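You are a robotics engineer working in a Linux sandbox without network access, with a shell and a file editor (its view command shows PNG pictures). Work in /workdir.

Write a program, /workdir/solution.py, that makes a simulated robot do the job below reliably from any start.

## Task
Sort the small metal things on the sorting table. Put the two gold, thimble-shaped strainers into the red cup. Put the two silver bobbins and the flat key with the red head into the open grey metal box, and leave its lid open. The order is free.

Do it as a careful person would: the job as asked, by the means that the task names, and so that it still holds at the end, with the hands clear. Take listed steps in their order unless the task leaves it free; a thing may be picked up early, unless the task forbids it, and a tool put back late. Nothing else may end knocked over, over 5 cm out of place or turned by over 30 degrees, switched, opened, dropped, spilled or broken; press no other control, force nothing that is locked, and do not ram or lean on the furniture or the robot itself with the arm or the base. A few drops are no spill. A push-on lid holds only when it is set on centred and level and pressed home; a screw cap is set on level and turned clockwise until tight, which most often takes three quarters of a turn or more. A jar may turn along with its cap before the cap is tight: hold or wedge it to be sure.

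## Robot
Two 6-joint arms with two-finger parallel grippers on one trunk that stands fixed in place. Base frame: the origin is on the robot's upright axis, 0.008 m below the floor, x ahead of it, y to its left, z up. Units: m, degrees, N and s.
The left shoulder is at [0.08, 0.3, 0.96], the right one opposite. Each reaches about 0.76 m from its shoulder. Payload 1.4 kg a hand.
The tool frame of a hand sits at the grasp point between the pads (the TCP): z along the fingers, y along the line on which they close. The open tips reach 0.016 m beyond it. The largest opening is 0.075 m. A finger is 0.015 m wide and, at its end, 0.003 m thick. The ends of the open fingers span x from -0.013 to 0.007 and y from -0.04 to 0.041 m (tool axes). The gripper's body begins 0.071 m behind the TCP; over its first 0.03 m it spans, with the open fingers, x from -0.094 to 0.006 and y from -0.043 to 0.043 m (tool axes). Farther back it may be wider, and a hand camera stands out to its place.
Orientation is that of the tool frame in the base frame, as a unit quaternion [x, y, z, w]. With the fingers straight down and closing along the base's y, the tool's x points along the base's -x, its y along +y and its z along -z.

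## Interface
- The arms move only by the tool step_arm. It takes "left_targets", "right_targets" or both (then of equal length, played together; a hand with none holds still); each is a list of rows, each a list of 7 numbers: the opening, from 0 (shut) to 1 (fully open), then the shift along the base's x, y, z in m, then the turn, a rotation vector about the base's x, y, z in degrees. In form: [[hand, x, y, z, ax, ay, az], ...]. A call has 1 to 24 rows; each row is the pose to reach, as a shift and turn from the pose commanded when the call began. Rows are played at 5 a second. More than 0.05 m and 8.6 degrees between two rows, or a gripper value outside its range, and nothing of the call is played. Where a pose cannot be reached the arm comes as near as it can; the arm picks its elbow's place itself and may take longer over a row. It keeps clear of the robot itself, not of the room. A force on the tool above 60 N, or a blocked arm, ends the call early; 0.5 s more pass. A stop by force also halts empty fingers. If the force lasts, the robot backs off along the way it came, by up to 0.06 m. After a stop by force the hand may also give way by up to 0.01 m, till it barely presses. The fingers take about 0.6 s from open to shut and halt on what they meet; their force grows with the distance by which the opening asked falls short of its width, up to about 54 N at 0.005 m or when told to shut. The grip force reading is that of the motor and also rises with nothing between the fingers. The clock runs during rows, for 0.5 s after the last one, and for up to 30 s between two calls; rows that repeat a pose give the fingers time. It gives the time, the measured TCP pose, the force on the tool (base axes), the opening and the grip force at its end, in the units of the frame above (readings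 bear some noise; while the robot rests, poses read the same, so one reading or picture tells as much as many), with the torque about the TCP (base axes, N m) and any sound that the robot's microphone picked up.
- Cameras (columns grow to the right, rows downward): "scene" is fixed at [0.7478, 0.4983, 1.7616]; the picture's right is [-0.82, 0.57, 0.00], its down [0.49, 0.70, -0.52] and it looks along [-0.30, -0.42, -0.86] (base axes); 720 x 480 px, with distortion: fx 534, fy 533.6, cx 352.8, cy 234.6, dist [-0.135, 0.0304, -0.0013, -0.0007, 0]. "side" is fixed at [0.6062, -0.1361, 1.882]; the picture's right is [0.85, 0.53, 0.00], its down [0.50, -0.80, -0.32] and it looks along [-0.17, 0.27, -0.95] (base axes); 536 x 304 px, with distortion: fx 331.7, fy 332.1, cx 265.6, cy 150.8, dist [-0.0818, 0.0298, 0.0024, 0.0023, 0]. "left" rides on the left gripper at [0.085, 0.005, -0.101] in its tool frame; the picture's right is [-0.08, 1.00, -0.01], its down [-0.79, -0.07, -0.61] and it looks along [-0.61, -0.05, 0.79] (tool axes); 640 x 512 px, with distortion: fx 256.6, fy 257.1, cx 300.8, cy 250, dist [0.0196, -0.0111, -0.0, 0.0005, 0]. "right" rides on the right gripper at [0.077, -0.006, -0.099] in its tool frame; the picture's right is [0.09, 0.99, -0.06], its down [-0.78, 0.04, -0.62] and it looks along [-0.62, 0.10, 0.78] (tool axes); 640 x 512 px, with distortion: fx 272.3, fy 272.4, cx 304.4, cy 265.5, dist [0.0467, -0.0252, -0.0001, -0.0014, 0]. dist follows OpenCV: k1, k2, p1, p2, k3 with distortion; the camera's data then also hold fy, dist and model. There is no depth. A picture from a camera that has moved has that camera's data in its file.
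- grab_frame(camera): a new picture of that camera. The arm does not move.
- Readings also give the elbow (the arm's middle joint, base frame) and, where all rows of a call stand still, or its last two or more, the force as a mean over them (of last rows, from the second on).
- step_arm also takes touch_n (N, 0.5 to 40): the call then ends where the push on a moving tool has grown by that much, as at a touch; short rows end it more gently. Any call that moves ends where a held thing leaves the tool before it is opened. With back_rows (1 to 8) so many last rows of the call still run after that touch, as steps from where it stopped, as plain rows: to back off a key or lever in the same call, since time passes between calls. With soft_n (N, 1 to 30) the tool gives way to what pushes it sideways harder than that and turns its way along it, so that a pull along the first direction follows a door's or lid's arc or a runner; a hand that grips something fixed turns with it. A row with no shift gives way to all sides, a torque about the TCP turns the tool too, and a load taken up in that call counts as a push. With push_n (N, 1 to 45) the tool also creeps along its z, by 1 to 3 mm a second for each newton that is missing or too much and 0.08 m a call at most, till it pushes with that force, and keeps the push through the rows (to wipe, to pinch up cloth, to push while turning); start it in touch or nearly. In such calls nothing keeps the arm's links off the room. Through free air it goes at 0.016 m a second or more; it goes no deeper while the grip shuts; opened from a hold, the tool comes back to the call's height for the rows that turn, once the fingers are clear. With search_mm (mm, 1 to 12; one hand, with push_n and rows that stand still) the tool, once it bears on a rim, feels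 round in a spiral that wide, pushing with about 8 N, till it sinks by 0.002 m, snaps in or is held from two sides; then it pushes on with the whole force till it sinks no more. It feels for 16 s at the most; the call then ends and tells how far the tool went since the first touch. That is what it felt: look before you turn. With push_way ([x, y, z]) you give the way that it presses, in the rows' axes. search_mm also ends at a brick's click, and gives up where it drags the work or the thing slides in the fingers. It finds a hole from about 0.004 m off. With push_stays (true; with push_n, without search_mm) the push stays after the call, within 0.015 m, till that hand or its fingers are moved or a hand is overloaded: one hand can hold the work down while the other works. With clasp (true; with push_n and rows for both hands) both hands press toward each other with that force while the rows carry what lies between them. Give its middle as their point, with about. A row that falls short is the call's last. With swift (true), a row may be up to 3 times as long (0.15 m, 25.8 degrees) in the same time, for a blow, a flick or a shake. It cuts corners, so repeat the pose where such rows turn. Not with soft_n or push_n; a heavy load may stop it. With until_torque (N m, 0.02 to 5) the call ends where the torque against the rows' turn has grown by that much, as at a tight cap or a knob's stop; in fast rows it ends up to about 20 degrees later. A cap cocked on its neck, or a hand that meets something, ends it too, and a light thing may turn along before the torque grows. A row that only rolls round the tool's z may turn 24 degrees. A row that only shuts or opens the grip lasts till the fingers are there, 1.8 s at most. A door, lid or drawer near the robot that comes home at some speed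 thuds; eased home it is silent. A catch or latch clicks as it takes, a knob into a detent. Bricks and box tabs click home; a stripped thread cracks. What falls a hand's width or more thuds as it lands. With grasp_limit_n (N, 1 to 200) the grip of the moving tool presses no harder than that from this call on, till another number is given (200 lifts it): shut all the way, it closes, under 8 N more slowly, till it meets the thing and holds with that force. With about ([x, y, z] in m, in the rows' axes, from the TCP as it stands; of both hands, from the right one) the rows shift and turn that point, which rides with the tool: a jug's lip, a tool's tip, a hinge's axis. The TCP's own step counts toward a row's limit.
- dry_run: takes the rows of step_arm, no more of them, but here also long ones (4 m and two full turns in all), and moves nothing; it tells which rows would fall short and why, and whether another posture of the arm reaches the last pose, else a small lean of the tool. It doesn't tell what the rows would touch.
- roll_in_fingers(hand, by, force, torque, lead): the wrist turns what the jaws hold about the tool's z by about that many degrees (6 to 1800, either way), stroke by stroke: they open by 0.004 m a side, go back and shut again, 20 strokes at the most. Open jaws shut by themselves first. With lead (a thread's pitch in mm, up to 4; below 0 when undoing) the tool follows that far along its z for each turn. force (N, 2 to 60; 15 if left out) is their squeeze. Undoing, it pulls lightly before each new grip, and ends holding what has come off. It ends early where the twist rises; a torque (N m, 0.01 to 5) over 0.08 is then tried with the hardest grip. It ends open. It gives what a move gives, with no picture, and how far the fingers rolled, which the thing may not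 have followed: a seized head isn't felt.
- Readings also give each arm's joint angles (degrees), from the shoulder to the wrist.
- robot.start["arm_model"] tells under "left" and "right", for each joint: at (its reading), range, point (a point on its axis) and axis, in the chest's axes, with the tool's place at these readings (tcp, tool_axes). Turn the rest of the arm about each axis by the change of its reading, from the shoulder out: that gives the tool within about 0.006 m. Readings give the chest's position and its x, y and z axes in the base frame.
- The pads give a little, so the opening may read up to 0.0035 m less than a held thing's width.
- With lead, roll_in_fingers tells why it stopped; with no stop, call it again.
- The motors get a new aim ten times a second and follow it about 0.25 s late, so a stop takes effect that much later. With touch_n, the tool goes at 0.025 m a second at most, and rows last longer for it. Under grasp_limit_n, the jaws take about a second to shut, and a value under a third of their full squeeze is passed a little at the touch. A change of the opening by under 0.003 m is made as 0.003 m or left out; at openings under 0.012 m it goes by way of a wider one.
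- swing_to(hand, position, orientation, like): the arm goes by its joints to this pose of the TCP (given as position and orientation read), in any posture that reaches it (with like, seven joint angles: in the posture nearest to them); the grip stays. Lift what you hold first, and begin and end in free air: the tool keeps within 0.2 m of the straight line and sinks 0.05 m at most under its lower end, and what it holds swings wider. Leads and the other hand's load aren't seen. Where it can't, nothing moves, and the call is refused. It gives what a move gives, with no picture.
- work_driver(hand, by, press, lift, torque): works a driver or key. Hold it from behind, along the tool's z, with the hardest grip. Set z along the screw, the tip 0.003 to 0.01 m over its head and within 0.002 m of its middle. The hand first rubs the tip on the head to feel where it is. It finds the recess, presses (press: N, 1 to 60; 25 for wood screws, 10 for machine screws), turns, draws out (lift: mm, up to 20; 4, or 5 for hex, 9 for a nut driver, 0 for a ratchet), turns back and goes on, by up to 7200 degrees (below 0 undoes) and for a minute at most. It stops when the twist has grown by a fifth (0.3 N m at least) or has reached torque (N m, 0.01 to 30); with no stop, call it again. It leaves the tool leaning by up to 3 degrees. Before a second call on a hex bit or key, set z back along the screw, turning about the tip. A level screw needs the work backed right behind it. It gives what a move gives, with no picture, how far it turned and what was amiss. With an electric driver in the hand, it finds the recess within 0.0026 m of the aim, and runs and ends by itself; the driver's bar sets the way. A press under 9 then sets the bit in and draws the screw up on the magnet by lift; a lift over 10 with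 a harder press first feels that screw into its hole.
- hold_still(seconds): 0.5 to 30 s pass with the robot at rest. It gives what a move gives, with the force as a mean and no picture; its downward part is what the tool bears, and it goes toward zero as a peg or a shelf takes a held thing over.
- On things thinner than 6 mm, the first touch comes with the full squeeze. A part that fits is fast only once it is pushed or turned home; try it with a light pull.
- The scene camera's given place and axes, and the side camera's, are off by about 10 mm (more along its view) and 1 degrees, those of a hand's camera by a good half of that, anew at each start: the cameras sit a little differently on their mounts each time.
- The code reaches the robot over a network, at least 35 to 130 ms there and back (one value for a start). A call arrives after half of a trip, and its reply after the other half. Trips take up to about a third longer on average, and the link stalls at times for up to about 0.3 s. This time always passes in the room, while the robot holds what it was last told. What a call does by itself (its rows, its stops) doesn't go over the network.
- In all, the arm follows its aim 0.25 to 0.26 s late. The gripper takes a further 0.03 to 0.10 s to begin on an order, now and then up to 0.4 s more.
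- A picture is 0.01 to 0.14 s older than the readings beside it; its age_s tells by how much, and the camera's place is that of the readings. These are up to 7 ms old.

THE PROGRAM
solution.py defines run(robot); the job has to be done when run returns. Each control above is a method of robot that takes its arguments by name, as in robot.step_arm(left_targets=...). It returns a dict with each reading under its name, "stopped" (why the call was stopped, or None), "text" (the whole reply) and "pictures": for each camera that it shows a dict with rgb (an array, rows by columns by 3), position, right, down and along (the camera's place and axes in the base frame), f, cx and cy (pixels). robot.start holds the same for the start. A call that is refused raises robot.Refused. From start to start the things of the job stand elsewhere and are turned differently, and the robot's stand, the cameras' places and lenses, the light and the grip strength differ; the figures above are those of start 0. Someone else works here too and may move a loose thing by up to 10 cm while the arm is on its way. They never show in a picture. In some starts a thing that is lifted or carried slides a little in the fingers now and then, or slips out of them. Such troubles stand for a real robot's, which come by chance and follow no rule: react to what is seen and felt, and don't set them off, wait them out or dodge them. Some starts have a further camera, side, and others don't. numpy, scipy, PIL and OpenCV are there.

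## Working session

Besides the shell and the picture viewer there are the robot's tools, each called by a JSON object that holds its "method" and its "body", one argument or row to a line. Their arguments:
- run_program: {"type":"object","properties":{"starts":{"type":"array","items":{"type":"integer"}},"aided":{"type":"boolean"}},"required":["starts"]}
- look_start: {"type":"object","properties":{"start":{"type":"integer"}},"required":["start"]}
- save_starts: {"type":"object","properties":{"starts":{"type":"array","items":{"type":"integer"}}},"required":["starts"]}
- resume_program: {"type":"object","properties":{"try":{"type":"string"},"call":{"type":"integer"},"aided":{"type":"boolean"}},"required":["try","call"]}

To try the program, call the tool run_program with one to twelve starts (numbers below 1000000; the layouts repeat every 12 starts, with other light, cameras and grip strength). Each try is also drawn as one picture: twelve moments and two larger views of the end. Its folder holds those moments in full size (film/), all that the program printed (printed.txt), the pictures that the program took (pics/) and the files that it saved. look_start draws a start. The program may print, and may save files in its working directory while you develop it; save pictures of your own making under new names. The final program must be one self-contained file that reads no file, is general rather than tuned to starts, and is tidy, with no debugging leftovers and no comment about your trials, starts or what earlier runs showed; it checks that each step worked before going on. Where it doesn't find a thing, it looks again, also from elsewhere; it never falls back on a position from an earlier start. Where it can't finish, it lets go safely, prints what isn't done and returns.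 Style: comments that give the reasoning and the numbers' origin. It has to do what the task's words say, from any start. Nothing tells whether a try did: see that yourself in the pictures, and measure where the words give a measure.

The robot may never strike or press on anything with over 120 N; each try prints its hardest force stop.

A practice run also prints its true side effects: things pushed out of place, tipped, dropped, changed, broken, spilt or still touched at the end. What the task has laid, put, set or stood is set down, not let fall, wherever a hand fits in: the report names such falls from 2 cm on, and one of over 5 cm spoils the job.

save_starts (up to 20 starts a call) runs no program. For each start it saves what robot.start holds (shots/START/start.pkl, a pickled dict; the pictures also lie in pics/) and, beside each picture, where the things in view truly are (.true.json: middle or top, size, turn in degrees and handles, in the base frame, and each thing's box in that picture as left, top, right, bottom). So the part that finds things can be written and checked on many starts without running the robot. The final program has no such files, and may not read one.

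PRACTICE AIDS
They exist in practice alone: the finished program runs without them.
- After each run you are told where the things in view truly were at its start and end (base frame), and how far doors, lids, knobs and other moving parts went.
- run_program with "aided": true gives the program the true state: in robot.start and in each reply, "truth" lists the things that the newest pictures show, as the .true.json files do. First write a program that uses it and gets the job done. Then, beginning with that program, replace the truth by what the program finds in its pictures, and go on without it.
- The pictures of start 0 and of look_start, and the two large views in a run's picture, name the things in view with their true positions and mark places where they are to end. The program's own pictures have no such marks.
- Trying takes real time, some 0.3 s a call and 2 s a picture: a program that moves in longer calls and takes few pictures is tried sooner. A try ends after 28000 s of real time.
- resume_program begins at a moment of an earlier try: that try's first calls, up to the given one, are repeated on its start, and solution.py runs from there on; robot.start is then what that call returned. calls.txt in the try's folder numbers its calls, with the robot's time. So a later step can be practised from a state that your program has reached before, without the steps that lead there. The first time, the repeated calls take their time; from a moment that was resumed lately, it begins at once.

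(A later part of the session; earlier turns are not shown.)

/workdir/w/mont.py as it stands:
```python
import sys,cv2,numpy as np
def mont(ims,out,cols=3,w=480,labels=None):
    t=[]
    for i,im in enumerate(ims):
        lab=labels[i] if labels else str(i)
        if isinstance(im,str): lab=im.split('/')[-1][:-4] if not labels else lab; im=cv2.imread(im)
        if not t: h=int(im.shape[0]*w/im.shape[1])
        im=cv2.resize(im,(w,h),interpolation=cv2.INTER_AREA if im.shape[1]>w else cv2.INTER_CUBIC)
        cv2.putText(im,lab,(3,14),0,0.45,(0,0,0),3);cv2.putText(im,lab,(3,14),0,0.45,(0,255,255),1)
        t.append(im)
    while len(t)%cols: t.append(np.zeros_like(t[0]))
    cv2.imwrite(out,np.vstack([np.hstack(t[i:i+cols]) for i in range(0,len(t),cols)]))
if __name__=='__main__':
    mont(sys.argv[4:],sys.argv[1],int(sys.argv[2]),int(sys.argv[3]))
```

```bash
cd /workdir && cat w/ba0.py w/ba1.py w/fit0.py
```

```text
import pickle,sys,time
from kin import *; from geo import *
np.set_printoptions(suppress=True,precision=2,linewidth=170)
def K(p): return np.array([[p['f'],0,p['cx']],[0,p['fy'],p['cy']],[0,0,1]])
def load(run,h):
    L=pickle.load(open(f'../runs/{run}/log.pkl','rb'))
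    F=[]
    sift=cv2.SIFT_create(2500,contrastThreshold=0.015)
    for e in L[1:]:
        if e[0]!=h: continue
        r,p=e[1],e[2]
        R=Rot.from_quat(r[h+'_orientation']).as_matrix(); t=np.array(r[h+'_position']); g=r[h+'_finger_gap']
        mask=np.full(p['rgb'].shape[:2],255,np.uint8)
        for s in(-1,1):
            P=np.array([[.016,g/2-.01,.024],[.016,g/2+.016,.024],[-.02,g/2-.01,.02],[.016,g/2+.045,-.07],[.016,g/2-.01,-.07],[-.08,g/2-.01,-.07],[-.08,g/2+.04,-.07]])*[1,s,1]
            cv2.fillConvexPoly(mask,cv2.convexHull(proj(p,P@R.T+t).astype(np.int32)),0)
        mask[370:]=0
        kp,d=sift.detectAndCompute(cv2.cvtColor(p['rgb'],cv2.COLOR_RGB2GRAY),mask)
        d=np.sqrt(d/d.sum(1,keepdims=True))
        uv=np.array([k.pt for k in kp])-0.25; xy=cv2.undistortPoints(uv[:,None],K(p),np.array(p['dist']))[:,0]
        ray=np.c_[xy,np.ones(len(xy))]; ray/=np.linalg.norm(ray,axis=1,keepdims=True)
        F.append(dict(p=p,r=r,R=R,t=t,uv=uv,ray=ray,d=d,size=np.array([k.size for k in kp]),truth=e[3],mask=mask))
    # mount
    Rm=Rot.from_matrix([f['R'].T@camR(f['p']) for f in F]).mean().as_matrix(); tm=np.median([f['R'].T@(f['p']['position']-f['t']) for f in F],0)
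    for f in F:
        f['R']=camR(f['p'])@Rm.T; f['t']=f['p']['position']-f['R']@tm; f['q']=ik(h,f['t'],f['R'])[0]
    M=[]
    for i in range(len(F)):
        for j in range(i):
            a,b=F[i],F[j]; S=a['d']@b['d'].T
            k=S.argmax(1); s1=S[np.arange(len(k)),k]; back=S.argmax(0); S[np.arange(len(k)),k]=0; s2=S.max(1)
            ok=(np.sqrt(2-2*s1)<0.75*np.sqrt(2-2*s2))&(back[k]==np.arange(len(k)))
            ia=np.where(ok)[0]; ib=k[ok]
            if len(ia)<15: continue
            xa=a['ray'][ia]; xb=b['ray'][ib]
            E,inl=cv2.findEssentialMat(xa[:,:2]/xa[:,2:],xb[:,:2]/xb[:,2:],np.eye(3),cv2.USAC_MAGSAC,0.999,1.0/260)
            if inl is None or inl.sum()<15: continue
            inl=inl[:,0]>0
            M.append((i,j,ia[inl],ib[inl]))
    for f in F: del f['d']
    return dict(F=F,M=M,Rm=Rm,tm=tm,T=L[0][1]['truth'],h=h)
if __name__=='__main__':
  for run in sys.argv[1:]:
    for h in SIDE:
        D=load(run,h); print(run,h,len(D['M']),sum(len(m[2]) for m in D['M']),np.mean([len(f['uv']) for f in D['F']]))
        pickle.dump(D,open(f'D_{run}_{h}.pkl','wb'))
from ba0 import *
from scipy.optimize import least_squares
import scipy.sparse as sp
from scipy.sparse.csgraph import connected_components
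def tracks(D):
    F=D['F']; off=np.cumsum([0]+[len(f['uv']) for f in F])
    a=np.concatenate([off[i]+ia for i,j,ia,ib in D['M']]); b=np.concatenate([off[j]+ib for i,j,ia,ib in D['M']])
    n,lab=connected_components(sp.coo_matrix((np.ones(len(a)),(a,b)),shape=(off[-1],)*2),directed=False)
    fr=np.repeat(np.arange(len(F)),np.diff(off)); ray=np.concatenate([f['ray'] for f in F]); size=np.concatenate([f['size'] for f in F])
    cnt=np.bincount(lab); dup=np.bincount(np.unique(lab*100+fr)//100,minlength=n)!=cnt
    ok=(cnt[lab]>=3)&~dup[lab]
    return fr[ok],np.unique(lab[ok],return_inverse=True)[1],ray[ok],size[ok]
def tri(Rc,tc,fr,pt,ray,w):
    d=np.einsum('nij,nj->ni',Rc[fr],ray); o=tc[fr]; n=pt.max()+1
    A=np.eye(3)-d[:,:,None]*d[:,None,:]; ww=w**2
    S=sp.csr_matrix((np.ones(len(pt)),(pt,np.arange(len(pt)))))
    for it in range(2):
        Aw=A*ww[:,None,None]
        X=np.linalg.solve((S@Aw.reshape(-1,9)).reshape(-1,3,3)+1e-9*np.eye(3),(S@np.einsum('nij,nj->ni',Aw,o))[...,None])[...,0]
        v=X[pt]-o; L=np.linalg.norm(v,axis=1); ww=(w/np.maximum(L,.05))**2
    return X,(v/L[:,None]-d)*260
def grav(h,q):
    sh,el,wr,w,p,R=chain(h,q); com=w+R@[0,0,.06]
    ms=[(1.47,(sh+el)/2),(0.98,(el+wr)/2),(0.47,(wr+w)/2),(0.4,w),(0.7,com)]
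    ax=turn(2,q[:,0])[...,1]; g=np.array([0,0,-9.81]); out=[]
    pitch=q[:,1]+q[:,2]+q[:,3]; a5=-(turn(2,q[:,0])@turn(1,pitch))[...,0]
    for o,a,k in((sh,ax,0),(el,ax,1),(wr,ax,2),(w,a5,4)):
        out.append(sum((np.cross(c-o,m*g)*a).sum(1) for m,c in ms[k:]))
    return np.stack([0*out[0]]+out+[0*out[0]],1)
def solve(fun,x0,obs,prior,iters=6):
    fr,pt,ray,size=obs; w0=1/np.sqrt(1+(size/5)**2); w=w0.copy(); x=x0.copy()
    for sc in [8,4,2,1,.7,.7,.7,.7,.7,.7][:iters+3]:
        e=np.linalg.norm(tri(*fun(x),fr,pt,ray,w)[1],axis=1)
        emax=np.zeros(pt.max()+1); np.maximum.at(emax,pt,e)
        w=w0/np.sqrt(1+(e*w0/sc)**2)*np.where(emax[pt]>sc*15,1e-3,1)
        f=lambda x:np.r_[(tri(*fun(x),fr,pt,ray,w)[1]*w[:,None]).ravel()/.4,x/prior]
        r=f(x); J=np.stack([(f(x+np.eye(len(x))[k]*1e-6)-r)/1e-6 for k in range(len(x))],1)
        x=x-np.linalg.solve(J.T@J,J.T@r)
    X,e=tri(*fun(x),fr,pt,ray,w)
    return x,np.linalg.norm(e,axis=1),np.sqrt(np.diag(np.linalg.inv(J.T@J))),X
def model(D):
    h=D['h']; Q=np.array([f['q'] for f in D['F']]); G=grav(h,Q)
    def fun(x):
        q=Q+x[:6]+G*x[12:18]
        if len(x)>18: q=q+x[18:].reshape(-1,6)
        p,R=fk(h,q)
        return R@Rot.from_rotvec(x[9:12]).as_matrix()@D['Rm'], p+R@(D['tm']+x[6:9])
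    return fun,Q,G
if __name__=='__main__':
  for run in sys.argv[1:]:
    for h in SIDE:
        D=pickle.load(open(f'D_{run}_{h}.pkl','rb')); obs=tracks(D); fun,Q,G=model(D)
        print('==',run,h,len(obs[0]),obs[1].max(),'raw',np.median(np.linalg.norm(tri(*fun(np.zeros(18)),*obs[:3],np.ones(len(obs[0])))[1],axis=1)))
        for sag in(1e-7,.01):
            prior=np.r_[[.05]*6,[.005]*3,[.01]*3,[sag]*6]
            x,e,sd,X=solve(fun,np.zeros(18),obs,prior)
            sc=np.r_[[57.3]*6,[1000]*3,[57.3]*9]
            print('med',np.median(e).round(3),x*sc); 
        print('   sd    ',sd*sc)
        D['x']=x; pickle.dump(D,open(f'D_{run}_{h}.pkl','wb'))
from ba1 import *
from scipy.optimize import minimize
from scipy.ndimage import map_coordinates
from mont import mont
def lathe(*prof,n=32):
    a=np.arange(n)*2*np.pi/n
    return np.concatenate([np.c_[r*np.cos(a),r*np.sin(a),np.full(n,z)] for r,z in prof])
def block(x0,x1,y,z0,z1,r=0.001):
    c=lathe((r,z0),(r,z1),n=16)@turn(2,.01).T
    return c+np.c_[np.where(c[:,0]>0,x1-r,x0+r),np.sign(c[:,1])*(y-r),0*c[:,0]]
SH={'inlet strainer':(lambda s:[lathe((s[0],0),(s[0],s[1])),lathe((s[2],s[1]),(s[3],s[4]),(0.001,.04))],[.016,.006,.0125,.010,.036]),
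'bobbin':(lambda s:[lathe((s[0],0),(s[0],.001)),lathe((s[0],s[1]-.001),(s[0],s[1])),lathe((.004,0),(.004,s[1]))],[.0125,.013]),
'coin drawer key':(lambda s:[block(-.028,-.028+s[0],s[1],0,s[2],.002),block(-.003,s[3],s[4],.002,.004)],[.026,.013,.006,.028,.0045]),
'coin cup':(lambda s:[lathe((s[0],0),(s[1],s[2]))],[.037,.044,.05]),
'amenity tray':(lambda s:[np.r_[block(-s[0],s[0],s[1],.012,.014,s[2]),block(-s[0]+s[3],s[0]-s[3],s[1]-s[3],0,.001,s[2])]],[.1,.065,.012,.002])}
def prep(D):
    fun,Q,G=model(D); Rc,tc=fun(D['x'])
    for f,R,t in zip(D['F'],Rc,tc):
        f['Rc'],f['tc']=R,t
        if 'G' in f: continue
        lab=cv2.cvtColor(f['p']['rgb'].astype(np.float32)/255,cv2.COLOR_RGB2Lab); f['G']={}
        for s in(3,.7):
            b=cv2.GaussianBlur(lab,(0,0),s); f['G'][s]=[cv2.Sobel(b,-1,*d,ksize=1)*np.hypot(s,1) for d in((1,0),(0,1))]
def outline(f,parts):
    hulls=[]
    for P in parts:
        q=(P-f['tc'])@f['Rc']
        if q[:,2].min()<.03 or (np.hypot(q[:,0],q[:,1])/q[:,2]).max()>1.8: return None
        uv=proj(f['p'],P,f['Rc'],f['tc']); k=cv2.convexHull(uv.astype(np.float32),returnPoints=False)[:,0]
        e=np.roll(uv[k],-1,0)-uv[k]; l=np.linalg.norm(e,axis=1); hulls.append((P[k],uv[k],np.c_[e[:,1],-e[:,0]]/l[:,None],l))
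    X=[];N=[]
    for i,(P,uv,n,l) in enumerate(hulls):
        c=np.r_[0,np.cumsum(l)]; s=np.arange(0,c[-1]-.01,max(2,c[-1]/100)); k=np.searchsorted(c,s,'right')-1; a=((s-c[k])/l[k])[:,None]
        x=P[k]*(1-a)+P[(k+1)%len(P)]*a; u=proj(f['p'],x,f['Rc'],f['tc'])
        ok=(u>4).all(1)&(u<[635,507]).all(1); ok[ok]=f['mask'][u[ok,1].astype(int),u[ok,0].astype(int)]>0
        for j,(_,uv2,n2,_) in enumerate(hulls):
            if j!=i: ok&=(u@n2.T-(uv2*n2).sum(1)).max(1)>0.5
        X.append(x[ok]);N.append(n[k][ok])
    X=np.concatenate(X)
    return (X,np.concatenate(N)) if len(X)>20 else None
def edge(f,u,N,s):
    u=u.astype(np.float32); gx,gy=[cv2.remap(g,u,None,cv2.INTER_LINEAR) for g in f['G'][s]]
    e=np.linalg.norm(gx*N[:,:1]+gy*N[:,1:],axis=-1); return e/(e+15)
def score(f,o,d,s):
    X,N=o; u=proj(f['p'],(X[None]+d[:,None]).reshape(-1,3),f['Rc'],f['tc']).reshape(len(d),-1,2)
    return (edge(f,u,N,s)-.5*edge(f,u+N*(2+2*s),N,s)).sum(1)
def grid(n,st,z=True):
    a=np.arange(-n,n+1)*st; return np.stack(np.meshgrid(a,a,a if z else [0],indexing='ij'),-1).reshape(-1,3)
def fit(F,parts,c,stages=((6,.005,3),(4,.0015,.7),(3,.0004,.7)),z=True):
    for n,st,s in stages:
        d=grid(n,st,z); O=[(f,outline(f,[P+c for P in parts])) for f in F]; O=[x for x in O if x[1]]
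        if not O: return None
        S=sum(score(f,o,d,s) for f,o in O)/sum(len(o[0]) for f,o in O); c=c+d[S.argmax()]
    return c,S.max(),[f for f,o in O]
if __name__=='__main__':
  ims=[]
  for run in sys.argv[1:]:
    for h in SIDE:
        D=pickle.load(open(f'D_{run}_{h}.pkl','rb')); prep(D); print('==',run,h)
        fun,Q,G=model(D); x=D['x']
        for pz in((.4,.3,.885),):
            q0=ik(h,np.array(pz)*[1,SIDE[h],1],DOWN)[0][None]
            print(' tcp shift',(fk(h,q0+x[:6]+grav(h,q0)*x[12:18])[0]-fk(h,q0)[0])*1000)
        for t in D['T']:
            if t['name'] not in SH: continue
            F=[f for f in D['F'] if any(u['centre']==t['centre'] for u in f['truth'])]
            mk,s0=SH[t['name']]; Rz=turn(2,np.radians(t['yaw'])); c0=np.r_[t['centre'][:2],t['foot_top_z'][0]]
            r=fit(F,[P@Rz.T for P in mk(s0)],c0)
            if r is None or len(r[2])<4: continue
            c,S,F=r
            dev=np.array([fit([f],[P@Rz.T for P in mk(s0)],c,((10,.0005,.7),),False)[0]-c for f in F])
            print(t["name"][:10],c0[:2],(c-c0)*1000,S.round(2),len(F),'mad',np.median(np.abs(dev[:,:2]),0)*1000)
```

```bash
cd /workdir && sed -n '100,150p' solution.py; cat w/ba3.py w/fing3.py w/geo.py w/mont.py; for i in 24 25 26; do cat runs/005_start$i/out.txt; done; ls runs/005_start24; du -sh runs; df -h . | tail -1
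```

```text
    pitch = np.arctan2(local[..., 0, 2], local[..., 2, 2]) % (2 * np.pi)
    out = length(wrist[..., :2]) - SHOULDER_OUT - WRIST * np.sin(pitch)
    up = wrist[..., 2] - WRIST * np.cos(pitch)
    cosine = (out ** 2 + up ** 2 - UPPER_ARM ** 2 - FOREARM ** 2) / (2 * UPPER_ARM * FOREARM)
    bend = np.arccos(np.clip(cosine, -1, 1))
    shoulder = np.arctan2(out, up) - np.arctan2(FOREARM * np.sin(bend),
                                                UPPER_ARM + FOREARM * np.cos(bend))
    elbow = bend + STRAIGHT_ELBOW
    return np.stack([swing, shoulder, elbow, pitch - shoulder - elbow, sway, roll], -1)


SURVEY=[(0.36,0.36,1.06,0,25),(0.40,0.42,1.05,-45,20),(0.46,0.33,1.08,-85,10),(0.50,0.25,1.14,0,40),(0.46,0.30,1.04,55,15),(0.40,0.22,0.98,0,15),(0.36,0.12,1.10,-15,30),(0.48,0.05,1.06,-80,20),(0.53,0.06,1.02,-20,45),(0.45,0.10,1.06,35,25)]
def reach(h,p,R):
    d=p-arm_root(h); a=np.arctan2(d[1],d[0])
    RR=turn(2,a)@turn(1,-np.radians(np.arange(80)))@turn(2,-a)@R
    q=inverse(h,p,RR); ok=((q>JOINT_LOW)&(q<JOINT_HIGH)).all(-1)
    if not ok.any(): dbg('unreachable',p)
    return RR[ok.argmax()]
def run(robot):
    S={'r':robot.start}
    def pose(h): return np.array(S['r'][h+'_position']),Rotation.from_quat(S['r'][h+'_orientation']).as_matrix()
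    def go(h,p,R,g=1.0):
        p=np.array(p,float); R=reach(h,p,R); p0,R0=pose(h); rv=Rotation.from_matrix(R@R0.T).as_rotvec()
        n=int(max(2,np.ceil(length(p-p0)/.035),np.ceil(np.degrees(length(rv))/7)))
        rows=[]
        for k in list(range(1,n))+[n-.3,n,n]:
            pp=p0+(p-p0)*k/n; RR=reach(h,pp,Rotation.from_rotvec(rv*k/n).as_matrix()@R0)
            rows.append([float(x) for x in [g,*(pp-p0),*Rotation.from_matrix(RR@R0.T).as_rotvec(degrees=True)]])
        S['r']=robot.step_arm(**{h+'_targets':rows[:24]})
        if len(rows)>24: return go(h,p,R,g)
        dbg(h,p,(pose(h)[0]-p)*1000)
    T=robot.start['truth']
    for h,s in SIDE.items():
        go(h,pose(h)[0]+[-.01,0,.09],tool_axes(0,0)); go(h,[.28,.4*s,1.03],tool_axes(20*s,15))
    for h,s in SIDE.items():
        for x,y,z,hd,tl in SURVEY:
            go(h,[x,s*y,z],tool_axes(s*hd,tl)); robot.grab_frame(camera=h)
        for t in sorted(T,key=lambda t:s*t['centre'][1]):
            if t['name'] in({'left':('bobbin','coin drawer key'),'right':('inlet strainer','coin cup')}[h]):
                c=np.array(t['centre']); d=c-arm_root(h); hd=np.degrees(np.arctan2(d[1],d[0]))
                if t['name']=='coin cup': c-=.06*d/length(d)
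                for dz,pic in((.12,1),(.065,1),(.12,0)):
                    go(h,c+[0,0,dz],tool_axes(hd,25 if h=='left' else 42),.6)
                    if pic: robot.grab_frame(camera=h)
        go(h,[.28,.4*s,1.03],tool_axes(20*s,15))
    robot.grab_frame(camera='scene')


# ---- development wrapper
import pickle, time, traceback
class _Rec:
from ba1 import *
out=[]
for run in('003_start0','003_start3','003_start10'):
  for h in SIDE:
    D=pickle.load(open(f'D_{run}_{h}.pkl','rb')); obs=tracks(D); fun,Q,G=model(D)
    prior=np.r_[.01,.03,.03,[.05]*3,[.005]*3,[.01]*3,[1e-7]*6,[.004]*180]
    x0=np.r_[D['x'],np.zeros(180)]
    x,e,sd,X=solve(fun,x0,obs,prior,3)
    dq=np.degrees(x[18:].reshape(-1,6))
    tau=[]
    for f in D['F']:
        q=f['q']; p,R=fk(h,q); p2,R2=fk(h,q+np.eye(6)*1e-5)
        J=np.c_[(p2-p),Rot.from_matrix(R2@R.T).as_rotvec()]/1e-5
        tau.append(J@np.r_[f['r'][h+'_ft_force'],f['r'][h+'_torque']])
    print(run,h,np.median(e).round(2),x[:12]*np.r_[[57.3]*6,[1000]*3,[57.3]*3],dq.std(0))
    out.append((Q,G,dq,np.array(tau)))
    D['xf']=x; pickle.dump(D,open(f'D_{run}_{h}.pkl','wb'))
pickle.dump(out,open('dq.pkl','wb'))
from fing import *
def finger(s,g):
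    xa,t0,xb,zk,xk,tk,xkb,xc,yi,yo,xcb,yib,y0,zt,yc=np.array(s)/1000
    A=np.array([[xa,0,zt],[xa,t0,zt],[xb,0,zt],[xb,t0,zt]]); B=np.array([[xk,0,zk],[xk,tk,zk],[xkb,0,zk],[xkb,tk,zk]]); C=np.array([[xc,yi,-.04],[xc,yo,-.04],[xcb,yib,-.04],[xcb,yib+.006,-.04]])
    return [(P+[0,g/2+y0+(yc if g<.001 else 0),0])*[1,k,1] for k in(1,-1) for P in(np.r_[A,B],np.r_[B,C])]
S=np.array([7,2.4,-4,-11,8,7,-25,7,2,20,-58,3,0.,16,0])
cams=[]; W2=float(sys.argv[1])
for run in('003_start0','003_start3','003_start10'):
  for h in SIDE:
    D=pickle.load(open(f'D_{run}_{h}.pkl','rb')); FF=[]
    for g in(0,.0225,.045,.075):
        F=[f for f in D['F'] if abs(f['r'][h+'_finger_gap']-g)<.003]
        FF.append(frame(F[0]['p'],F[0]['R'],F[0]['t'],np.mean([f['r'][h+'_finger_gap'] for f in F]),np.mean([f['p']['rgb'] for f in F],0).astype(np.uint8)))
        FF[-1]['Rc']=Rot.from_rotvec(D['xf'][9:12]).as_matrix()@FF[-1]['Rc']; FF[-1]['ba']=D['xf'][6:9]
    cams.append(FF)
for s in range(0):
    d=pickle.load(open(f'../shots/{s}/start.pkl','rb'))
    for h in SIDE: cams.append([frame(d['pictures'][h],Rot.from_quat(d[h+'_orientation']).as_matrix(),np.array(d[h+'_position']),.075)])
C=[]
for FF in cams:
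    C.append(fit(FF[-1:],finger(S,FF[-1]['g']),np.zeros(3),((4,.003,3),(4,.001,.7)))[0]*1000)
    for f in FF: del f['G'][3]
C=np.array(C)
def sdist(f,parts,u):
    out=[]
    for P in parts:
        uv=proj(f['p'],P,f['Rc'],f['tc']); k=cv2.convexHull(uv.astype(np.float32),returnPoints=False)[:,0]
        e=np.roll(uv[k],-1,0)-uv[k]; n=np.c_[e[:,1],-e[:,0]]/np.linalg.norm(e,axis=1)[:,None]
        out.append((u@n.T-(uv[k]*n).sum(1)).max(1))
    return np.min(out,0)
for it,W in enumerate((8,4,3,2)):
    for FF,c in zip(cams,C):
        for f in FF:
            X,N=outline(f,[P+c/1000 for P in finger(S,f['g'])]); u=proj(f['p'],X,f['Rc'],f['tc']); t=np.arange(-W,W,.1)
            e=edge(f,u[None]+t[:,None,None]*N,N,.7); e=cv2.GaussianBlur(e/(1-e),(1,0),sigmaX=.1,sigmaY=5); ok=e.max(0)>.6; f['e']=(u+t[e.argmax(0),None]*N)[ok]
    def res(x,parts=False):
        r=[np.r_[np.concatenate([sdist(f,[P+c/1000 for P in finger(x[:15],f['g'])],f['e']) for f in FF]),(c+FF[0]['ba']*1000)*W2] for FF,c in zip(cams,x[15:].reshape(-1,3))]
        return r if parts else np.concatenate(r+[(x[:15]-S)*.05])
    x=np.r_[S,C.ravel()]; rr=res(x,True); sp_=sp.hstack([np.ones((sum(map(len,rr)),15)),sp.block_diag([np.ones((len(r),3)) for r in rr])])
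    x=least_squares(res,x,loss='soft_l1',f_scale=.4,max_nfev=12,diff_step=None).x
    S,C=x[:15],x[15:].reshape(-1,3); print(S,np.median(np.abs(res(x))),C.mean(0),C.std(0))
for FF,c in zip(cams[:6],C): print(-c,FF[0]['ba']*1000)

ims=[]
for k in(1,4):
    for f in cams[k][::3]:
        im=cv2.resize(np.uint8(255*(f['rgb'][:,:,::-1]/255)**.7),None,fx=3,fy=3,interpolation=cv2.INTER_CUBIC)
        for u in proj(f['p'],outline(f,[P+C[k]/1000 for P in finger(S,f['g'])])[0],f['Rc'],f['tc']): cv2.circle(im,np.int32(u*3+1.5),1,(0,0,255),-1)
        ims.append(im[200*3:330*3,(250 if f['g']<.01 else 170)*3:(370 if f['g']<.01 else 450)*3])
cv2.imwrite('m.png',np.vstack([np.hstack(ims[:2]),np.hstack(ims[2:])]))
import numpy as np, cv2
from scipy.spatial.transform import Rotation as Rot
def camR(p):
    M=np.stack([p['right'],p['down'],p['along']],1)
    u,s,v=np.linalg.svd(M); return u@v
def proj(p,P,R=None,t=None):
    R=camR(p) if R is None else R; t=p['position'] if t is None else t
    q=(np.atleast_2d(P)-t)@R
    x,y=q[:,0]/q[:,2],q[:,1]/q[:,2]; k1,k2,p1,p2,k3=p['dist']; r2=x*x+y*y
    f=1+k1*r2+k2*r2*r2
    return np.stack([p['cx']+p['f']*(x*f+2*p1*x*y+p2*(r2+2*x*x)),p['cy']+p['fy']*(y*f+p1*(r2+2*y*y)+2*p2*x*y)],1)
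def ring(c,r,z,n=40):
    a=np.linspace(0,2*np.pi,n+1); return np.stack([c[0]+r*np.cos(a),c[1]+r*np.sin(a),z+0*a],1)
def rect(c,s,yaw,z):
    a=np.radians(yaw); u=np.array([np.cos(a),np.sin(a),0]); v=np.array([-u[1],u[0],0]); c=np.array([c[0],c[1],z])
    K=[c+i*u*s[0]/2+j*v*s[1]/2 for i,j in((1,1),(1,-1),(-1,-1),(-1,1),(1,1))]
    return np.concatenate([np.linspace(K[i],K[i+1],10) for i in range(4)])
def wires(t):
    n=t['name']
    if 'size' not in t: return []
    z0,z1=t['foot_top_z']; c=t['centre']
    if n=='inlet strainer': return [ring(c,.016,z0),ring(c,.010,z1)]
    if n=='bobbin': return [ring(c,.0125,z0),ring(c,.0125,z1)]
    if n=='coin cup': return [ring(c,.044,z1)]
    if n in('cash box','amenity tray','coin drawer key'): return [rect(c,t['size'],t['yaw'],z1)]
    return []
def draw(p,things,R=None,t=None,s=1):
    im=cv2.resize(p['rgb'][:,:,::-1],None,fx=s,fy=s,interpolation=cv2.INTER_CUBIC)
    RR=camR(p) if R is None else R; tt=p['position'] if t is None else t
    for th in things:
        for w in wires(th):
            q=(w-tt)@RR
            if (q[:,2]<0.02).any() or (np.hypot(q[:,0],q[:,1])/q[:,2]>2).any(): continue
            cv2.polylines(im,[np.round(((proj(p,w,R,t)+.5)*s-.5)*16).astype(np.int32)],False,(0,200,0),1,cv2.LINE_AA,4)
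    return im
import sys,cv2,numpy as np
def mont(ims,out,cols=3,w=480,labels=None):
    t=[]
    for i,im in enumerate(ims):
        lab=labels[i] if labels else str(i)
        if isinstance(im,str): lab=im.split('/')[-1][:-4] if not labels else lab; im=cv2.imread(im)
        if not t: h=int(im.shape[0]*w/im.shape[1])
        im=cv2.resize(im,(w,h),interpolation=cv2.INTER_AREA if im.shape[1]>w else cv2.INTER_CUBIC)
        cv2.putText(im,lab,(3,14),0,0.45,(0,0,0),3);cv2.putText(im,lab,(3,14),0,0.45,(0,255,255),1)
        t.append(im)
    while len(t)%cols: t.append(np.zeros_like(t[0]))
    cv2.imwrite(out,np.vstack([np.hstack(t[i:i+cols]) for i in range(0,len(t),cols)]))
if __name__=='__main__':
    mont(sys.argv[4:],sys.argv[1],int(sys.argv[2]),int(sys.argv[3]))
[1] left [0.2956 0.2998 0.9753] [-1.9  0.5 -5. ]
[2] left [0.28 0.4  1.03] [ 0.8 -1.   2.2]
[3] right [ 0.3881 -0.2981  0.9751] [-0.4  0.2 -6.4]
[4] right [ 0.28 -0.4   1.03] [2.2 0.2 6.5]
[5] left [0.36 0.36 1.06] [-3.   0.4  1.7]
[7] left [0.4  0.42 1.05] [ 3.6 -0.1  1.7]
[9] left [0.46 0.33 1.08] [-2.1  0.7  0.1]
[11] left [0.5  0.25 1.14] [1.3 0.5 0.5]
[13] left [0.46 0.3  1.04] [ 1.9 -1.4  3.9]
[15] left [0.4  0.22 0.98] [ 0.   2.3 -6.9]
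[17] left [0.36 0.12 1.1 ] [ 1.2 -0.8 -2.6]
[19] left [0.48 0.05 1.06] [-2.8  0.   8.1]
[21] left [0.53 0.06 1.02] [ 0.6 -0.6 -4.8]
[23] left [0.45 0.1  1.06] [-0.3  0.1  1.8]
[25] left [0.511 0.119 0.998] [-2.9 -0.8  2.4]
[27] left [0.511 0.119 0.943] [ 3.4  0.3 -0.2]
[29] left [0.511 0.119 0.998] [ 0.3  0.9 -0.3]
[30] left [0.423 0.219 0.991] [-0.2 -1.5 -4.7]
[32] left [0.423 0.219 0.936] [-0.4  0.8  1.5]
[34] left [0.423 0.219 0.991] [-0.4  0.7 -5.5]
[35] left [0.449 0.374 0.994] [ 0.  -1.6  7.5]
[37] left [0.449 0.374 0.939] [0.1 0.5 4.3]
[39] left [0.449 0.374 0.994] [ -1.   -0.2 -10.2]
[40] left [0.28 0.4  1.03] [5.6 2.9 4.4]
[41] right [ 0.36 -0.36  1.06] [-5.8 -2.6 -0.4]
[43] right [ 0.4  -0.42  1.05] [3.4 2.7 2.1]
[45] right [ 0.46 -0.33  1.08] [-0.7 -0.6 -1.7]
[47] right [ 0.5  -0.25  1.14] [ 0.  -1.1  0.8]
[49] right [ 0.46 -0.3   1.04] [2.1 2.5 4.9]
[51] right [ 0.4  -0.22  0.98] [-0.6 -5.2 -8.1]
[53] right [ 0.36 -0.12  1.1 ] [-0.7  3.   1.1]
[55] right [ 0.48 -0.05  1.06] [0.3 1.4 3.8]
[57] right [ 0.53 -0.06  1.02] [-0.2  0.5 -8.3]
[59] right [ 0.45 -0.1   1.06] [-0.5 -1.3  7.7]
[61] right [ 0.6219 -0.0104  1.0188] [-1.1163  1.1619  4.6169]
[63] right [ 0.6219 -0.0104  0.9638] [1.5837 0.9619 1.2169]
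[65] right [ 0.6219 -0.0104  1.0188] [  0.4837  -1.5381 -19.1831]
[66] right [ 0.537 -0.001  1.012] [ 4.9 -1.6  3.4]
[68] right [ 0.537 -0.001  0.957] [-4.9 -0.8 -0. ]
[70] right [ 0.537 -0.001  1.012] [-0.5  1.1 11.3]
[71] right [ 0.489 -0.16   1.008] [ 1.6  1.4 -6.3]
[73] right [ 0.489 -0.16   0.953] [-0.3  0.7  1.9]
[75] right [ 0.489 -0.16   1.008] [-2.  -0.2 -8. ]
[76] right [ 0.28 -0.4   1.03] [ 0.1 -1.3  7. ]
[77] cpu 1
[1] left [0.3868 0.2998 0.976 ] [-0.6  0.  -6.5]
[2] left [0.28 0.4  1.03] [2.  0.2 5.3]
[3] right [ 0.389  -0.2982  0.9747] [-1.3 -0.4 -6.3]
[4] right [ 0.28 -0.4   1.03] [2.8 0.1 6.2]
[5] left [0.36 0.36 1.06] [-4.5  1.1 -0.2]
[7] left [0.4  0.42 1.05] [ 1.6 -2.4  2.4]
[9] left [0.46 0.33 1.08] [ 0.1  1.9 -0.2]
[11] left [0.5  0.25 1.14] [-1.1  0.6  0. ]
[13] left [0.46 0.3  1.04] [ 2.3 -2.5  2. ]
[15] left [0.4  0.22 0.98] [ 1.4  2.4 -4.3]
[17] left [0.36 0.12 1.1 ] [ 0.  -1.5 -2.8]
[19] left [0.48 0.05 1.06] [-2.6 -0.1  7.2]
[21] left [0.53 0.06 1.02] [ 1.2 -0.4 -7.1]
[23] left [0.45 0.1  1.06] [0.  1.  6.1]
[25] left [0.479 0.022 0.986] [1.6 2.  1.4]
[27] left [0.479 0.022 0.931] [ 0.3 -0.8 -5.5]
[29] left [0.479 0.022 0.986] [-1.   0.4  2.4]
[30] left [0.424 0.153 0.979] [-0.5 -3.7 -3. ]
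[32] left [0.424 0.153 0.924] [-1.1 -0.4  3.4]
[34] left [0.424 0.153 0.979] [-0.4  1.  -5.1]
[35] left [0.44  0.375 0.982] [0.1 0.2 5. ]
[37] left [0.44  0.375 0.927] [2.2 0.6 5.7]
[39] left [0.44  0.375 0.982] [ -2.9  -1.  -12.5]
[40] left [0.28 0.4  1.03] [5.3 1.4 6.8]
[41] right [ 0.36 -0.36  1.06] [-4.7 -0.7 -0.7]
[43] right [ 0.4  -0.42  1.05] [2.2 0.7 1.3]
[45] right [ 0.46 -0.33  1.08] [-1.3 -0.3  0.6]
[47] right [ 0.5  -0.25  1.14] [ 0.9 -1.   0.2]
[49] right [ 0.46 -0.3   1.04] [2.4 2.9 3.7]
[51] right [ 0.4  -0.22  0.98] [-0.4 -3.7 -7.2]
[53] right [ 0.36 -0.12  1.1 ] [ 0.4  1.6 -3.9]
[55] right [ 0.48 -0.05  1.06] [-1.1  0.7  8.7]
[57] right [ 0.53 -0.06  1.02] [-0.2  0.8 -4.7]
[59] right [ 0.45 -0.1   1.06] [-1.3 -1.3  3.6]
[61] right [ 0.5746 -0.0472  1.0084] [-1.1609 -0.1509  3.0674]
[63] right [ 0.5746 -0.0472  0.9534] [  2.2391   1.4491 -10.0326]
[65] right [ 0.5746 -0.0472  1.0084] [-0.2609 -0.5509  9.6674]
[66] right [ 0.441 -0.082  1.   ] [ 2.1 -1.2 -8.2]
[68] right [ 0.441 -0.082  0.945] [-0.1  1.4  7.2]
[70] right [ 0.441 -0.082  1.   ] [ -1.2  -0.7 -10.9]
[71] right [ 0.576 -0.198  0.996] [-0.9  2.2 11.2]
[73] right [ 0.576 -0.198  0.941] [ 1.3 -0.6  3.9]
[75] right [ 0.576 -0.198  0.996] [-0.8 -1.6 -9.5]
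[76] right [ 0.28 -0.4   1.03] [ 2.2 -0.5  2.3]
[77] cpu 1
[1] left [0.3902 0.3008 0.9776] [ 0.1  0.5 -5.1]
[2] left [0.28 0.4  1.03] [ 1.9 -0.8  4.8]
[3] right [ 0.3885 -0.2977  0.9755] [ 0.  -0.1 -5.4]
[4] right [ 0.28 -0.4   1.03] [2.1 0.  4.8]
[5] left [0.36 0.36 1.06] [-4.9  0.4 -0.9]
[7] left [0.4  0.42 1.05] [ 1.9 -1.2  1.5]
[9] left [0.46 0.33 1.08] [ 0.8  1.7 -0.2]
[11] left [0.5  0.25 1.14] [0.2 0.4 1.5]
[13] left [0.46 0.3  1.04] [ 0.5 -1.7  2. ]
[15] left [0.4  0.22 0.98] [ 0.5  3.6 -5.4]
[17] left [0.36 0.12 1.1 ] [-0.3 -4.6 -3. ]
[19] left [0.48 0.05 1.06] [0.2 1.9 7.8]
[21] left [0.53 0.06 1.02] [-1.3  0.1 -8.7]
[23] left [0.45 0.1  1.06] [1.3 0.4 6.7]
[25] left [0.482 0.033 0.996] [1.4 1.2 2.1]
[27] left [0.482 0.033 0.941] [ -1.9   0.2 -10. ]
[29] left [0.482 0.033 0.996] [ 0.1 -1.2  6.6]
[30] left [0.442 0.171 0.989] [-1.  -2.1 -2.5]
[32] left [0.442 0.171 0.934] [ 0.7 -0.7  2.2]
[34] left [0.442 0.171 0.989] [-1.4  1.1 -4.5]
[35] left [0.441 0.261 0.992] [2.  0.1 1.5]
[37] left [0.441 0.261 0.937] [-1.1  0.5  4.3]
[39] left [0.441 0.261 0.992] [ 0.1 -0.4 -3.7]
[40] left [0.28 0.4  1.03] [3.2 2.7 2.2]
[41] right [ 0.36 -0.36  1.06] [-3.4 -0.3  0. ]
[43] right [ 0.4  -0.42  1.05] [-0.6  0.7  1.4]
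[45] right [ 0.46 -0.33  1.08] [-0.3 -1.3 -0.5]
[47] right [ 0.5  -0.25  1.14] [ 0.4 -0.3  1.2]
[49] right [ 0.46 -0.3   1.04] [3.3 1.6 5.7]
[51] right [ 0.4  -0.22  0.98] [-0.8 -2.9 -9.1]
[53] right [ 0.36 -0.12  1.1 ] [-0.1  3.  -3.6]
[55] right [ 0.48 -0.05  1.06] [-2.1  0.1  6.2]
[57] right [ 0.53 -0.06  1.02] [ 0.3  0.5 -3.5]
[59] right [ 0.45 -0.1   1.06] [ 0.9 -1.4  3.4]
[61] right [ 0.6027 -0.0278  1.0172] [-1.4553  1.4619  3.9242]
[63] right [ 0.6027 -0.0278  0.9622] [ 0.9447  0.5619 -0.3758]
[65] right [ 0.6027 -0.0278  1.0172] [  0.1447  -0.5381 -14.1758]
[66] right [ 0.486 -0.031  1.01 ] [ 3.  -1.8  5.2]
[68] right [ 0.486 -0.031  0.955] [-1.5 -0.2  3.2]
[70] right [ 0.486 -0.031  1.01 ] [ 0.9  0.4 -0.9]
[71] right [ 0.496 -0.15   1.006] [-1.4  1.7 -1.8]
[73] right [ 0.496 -0.15   0.951] [-0.9 -1.1  5.9]
[75] right [ 0.496 -0.15   1.006] [ 0.  -0.2 -6.5]
[76] right [ 0.28 -0.4   1.03] [1.8 0.3 1.3]
[77] cpu 1
calls.txt
film
film.png
log.pkl
out.txt
pics
printed.txt
solution.py
817M	runs
/dev/vda        252G  2.5G   79G   4% /
```

```bash
cd /workdir && cat > w/log.py <<'EOF'
import pickle,cv2,numpy as np
def load(run,dec=True):
    L=[]
    with open(f'/workdir/runs/{run}/log.pkl','rb') as f:
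        while True:
            try: n,kw,r=pickle.load(f)
            except EOFError: break
            if dec:
                for p in r['pictures'].values(): p['rgb']=cv2.imdecode(p['rgb'],cv2.IMREAD_COLOR)
            L.append((n,kw,r))
    return L
EOF
cd w && python -c "
from log import *
L=load('005_start24')
print(len(L)); print([ (n, list(r.keys())) for n,kw,r in L[:1]+L[3:5]])
for t in L[0][2]['truth']: print(t)
print({k:v for k,v in L[4][2]['pictures']['left'].items() if k!='rgb'})
print(L[3][2]['text'])
from mont import mont
ims=[r['pictures'][kw['camera']]['rgb'][::-1,::-1,::-1].copy() for n,kw,r in L if n=='grab_frame' and kw['camera']!='scene']
mont(ims,'m.png',8,250)
"
```

```text
78
[('start', ['stopped', 'text', 'time_s', 'left_position', 'left_orientation', 'left_ft_force', 'left_torque', 'left_finger_gap', 'left_grasp_force', 'left_joint angles', 'left_elbow', 'right_position', 'right_orientation', 'right_ft_force', 'right_torque', 'right_finger_gap', 'right_grasp_force', 'right_joint angles', 'right_elbow', 'chest position', 'chest axes', 'truth', 'pictures', 'arm_model']), ('step_arm', ['stopped', 'text', 'time_s', 'left_position', 'left_orientation', 'left_ft_force', 'left_torque', 'left_finger_gap', 'left_grasp_force', 'left_joint angles', 'left_elbow', 'right_position', 'right_orientation', 'right_ft_force', 'right_torque', 'right_finger_gap', 'right_grasp_force', 'right_joint angles', 'right_elbow', "right joints allow a turn about the tool's z of", 'chest position', 'chest axes', 'truth', 'pictures']), ('step_arm', ['stopped', 'text', 'time_s', 'left_position', 'left_orientation', 'left_ft_force', 'left_torque', 'left_finger_gap', 'left_grasp_force', 'left_joint angles', 'left_elbow', 'right_position', 'right_orientation', 'right_ft_force',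 'right_torque', 'right_finger_gap', 'right_grasp_force', 'right_joint angles', 'right_elbow', "right joints allow a turn about the tool's z of", 'chest position', 'chest axes', 'truth', 'pictures'])]
{'name': 'inlet strainer', 'centre': [0.537, -0.001, 0.892], 'size': [0.032, 0.032, 0.04], 'yaw': -53.0, 'tilt': 0, 'foot_top_z': [0.872, 0.912]}
{'name': 'coin cup', 'centre': [0.675, 0.017, 0.893], 'size': [0.09, 0.088, 0.05], 'yaw': 60.0, 'tilt': 0, 'foot_top_z': [0.868, 0.918]}
{'name': 'inlet strainer', 'centre': [0.489, -0.16, 0.888], 'size': [0.032, 0.032, 0.04], 'yaw': -150.0, 'tilt': 0, 'foot_top_z': [0.868, 0.908]}
{'name': 'bobbin', 'centre': [0.511, 0.119, 0.878], 'size': [0.025, 0.025, 0.013], 'yaw': -85.0, 'tilt': 0, 'foot_top_z': [0.872, 0.885]}
{'name': 'cash box', 'centre': [0.561, 0.344, 0.894], 'size': [0.249, 0.167, 0.053], 'yaw': -88.0, 'tilt': 0, 'foot_top_z': [0.868, 0.921]}
{'name': 'bobbin', 'centre': [0.449, 0.374, 0.874], 'size': [0.025, 0.025, 0.013], 'yaw': 17.0, 'tilt': 0, 'foot_top_z': [0.868, 0.881]}
{'name': 'coin drawer key', 'centre': [0.423, 0.219, 0.871], 'size': [0.056, 0.026, 0.006], 'yaw': -168.0, 'tilt': 0, 'foot_top_z': [0.868, 0.874]}
{'name': 'amenity tray', 'centre': [0.522, 0.06, 0.875], 'size': [0.2, 0.13, 0.014], 'yaw': -81.0, 'tilt': 0, 'foot_top_z': [0.868, 0.882]}
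{'name': 'cash box lid', 'centre': [0.69, 0.349, 1.001], 'handles': [[0.697, 0.349, 1.087]], 'moves': 'turns', 'axis': [-0.04, 1.0, 0.0], 'pivot': [0.646, 0.347, 0.922], 'now': 105.0, 'shut_open': [0.0, 105.0]}
{'name': 'table napkin', 'centre': [0.465, 0.712, 0.886], 'corners': [[0.548, 0.747, 0.903], [0.505, 0.805, 0.868], [0.375, 0.667, 0.888], [0.467, 0.58, 0.87]], 'top_z': 0.923, 'own_corners': [[0.482, 0.802, 0.868], [0.547, 0.669, 0.905], [0.467, 0.58, 0.87], [0.42, 0.737, 0.868]], 'lies_open': 0.35}
{'name': 'ticket printer print key', 'centre': [0.746, 0.341, 0.916], 'handles': [[0.744, 0.341, 0.916]], 'moves': 'slides', 'axis': [1.0, 0.04, 0.0], 'now': -0.0, 'shut_open': [0.0, 0.003]}Traceback (most recent call last):
  File "<string>", line 6, in <module>
    print({k:v for k,v in L[4][2]['pictures']['left'].items() if k!='rgb'})
                          ~~~~~~~~~~~~~~~~~~~^^^^^^^^
KeyError: 'left'
```

```bash
cd /workdir/w && python -c "
from log import *
L=load('005_start24')
print({k:v for k,v in L[6][2]['pictures']['left'].items() if k!='rgb'})
from mont import mont
ims=[r['pictures'][kw['camera']]['rgb'][::-1,::-1,::-1].copy() for n,kw,r in L if n=='grab_frame' and kw['camera']!='scene']
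mont(ims,'m.png',8,250)
"
```

```text
{'position': array([0.2351, 0.3665, 1.1189]), 'right': array([0.1648, 0.9815, 0.0968]), 'down': array([ 0.3797, -0.1537,  0.9122]), 'along': array([ 0.9103, -0.1135, -0.3981]), 'f': 264.4, 'cx': 303.4, 'cy': 246.1, 'fy': 265.6, 'dist': array([ 0.0441, -0.0232,  0.0003, -0.0008,  0.    ]), 'model': 'radial', 'age_s': 0.028}
```

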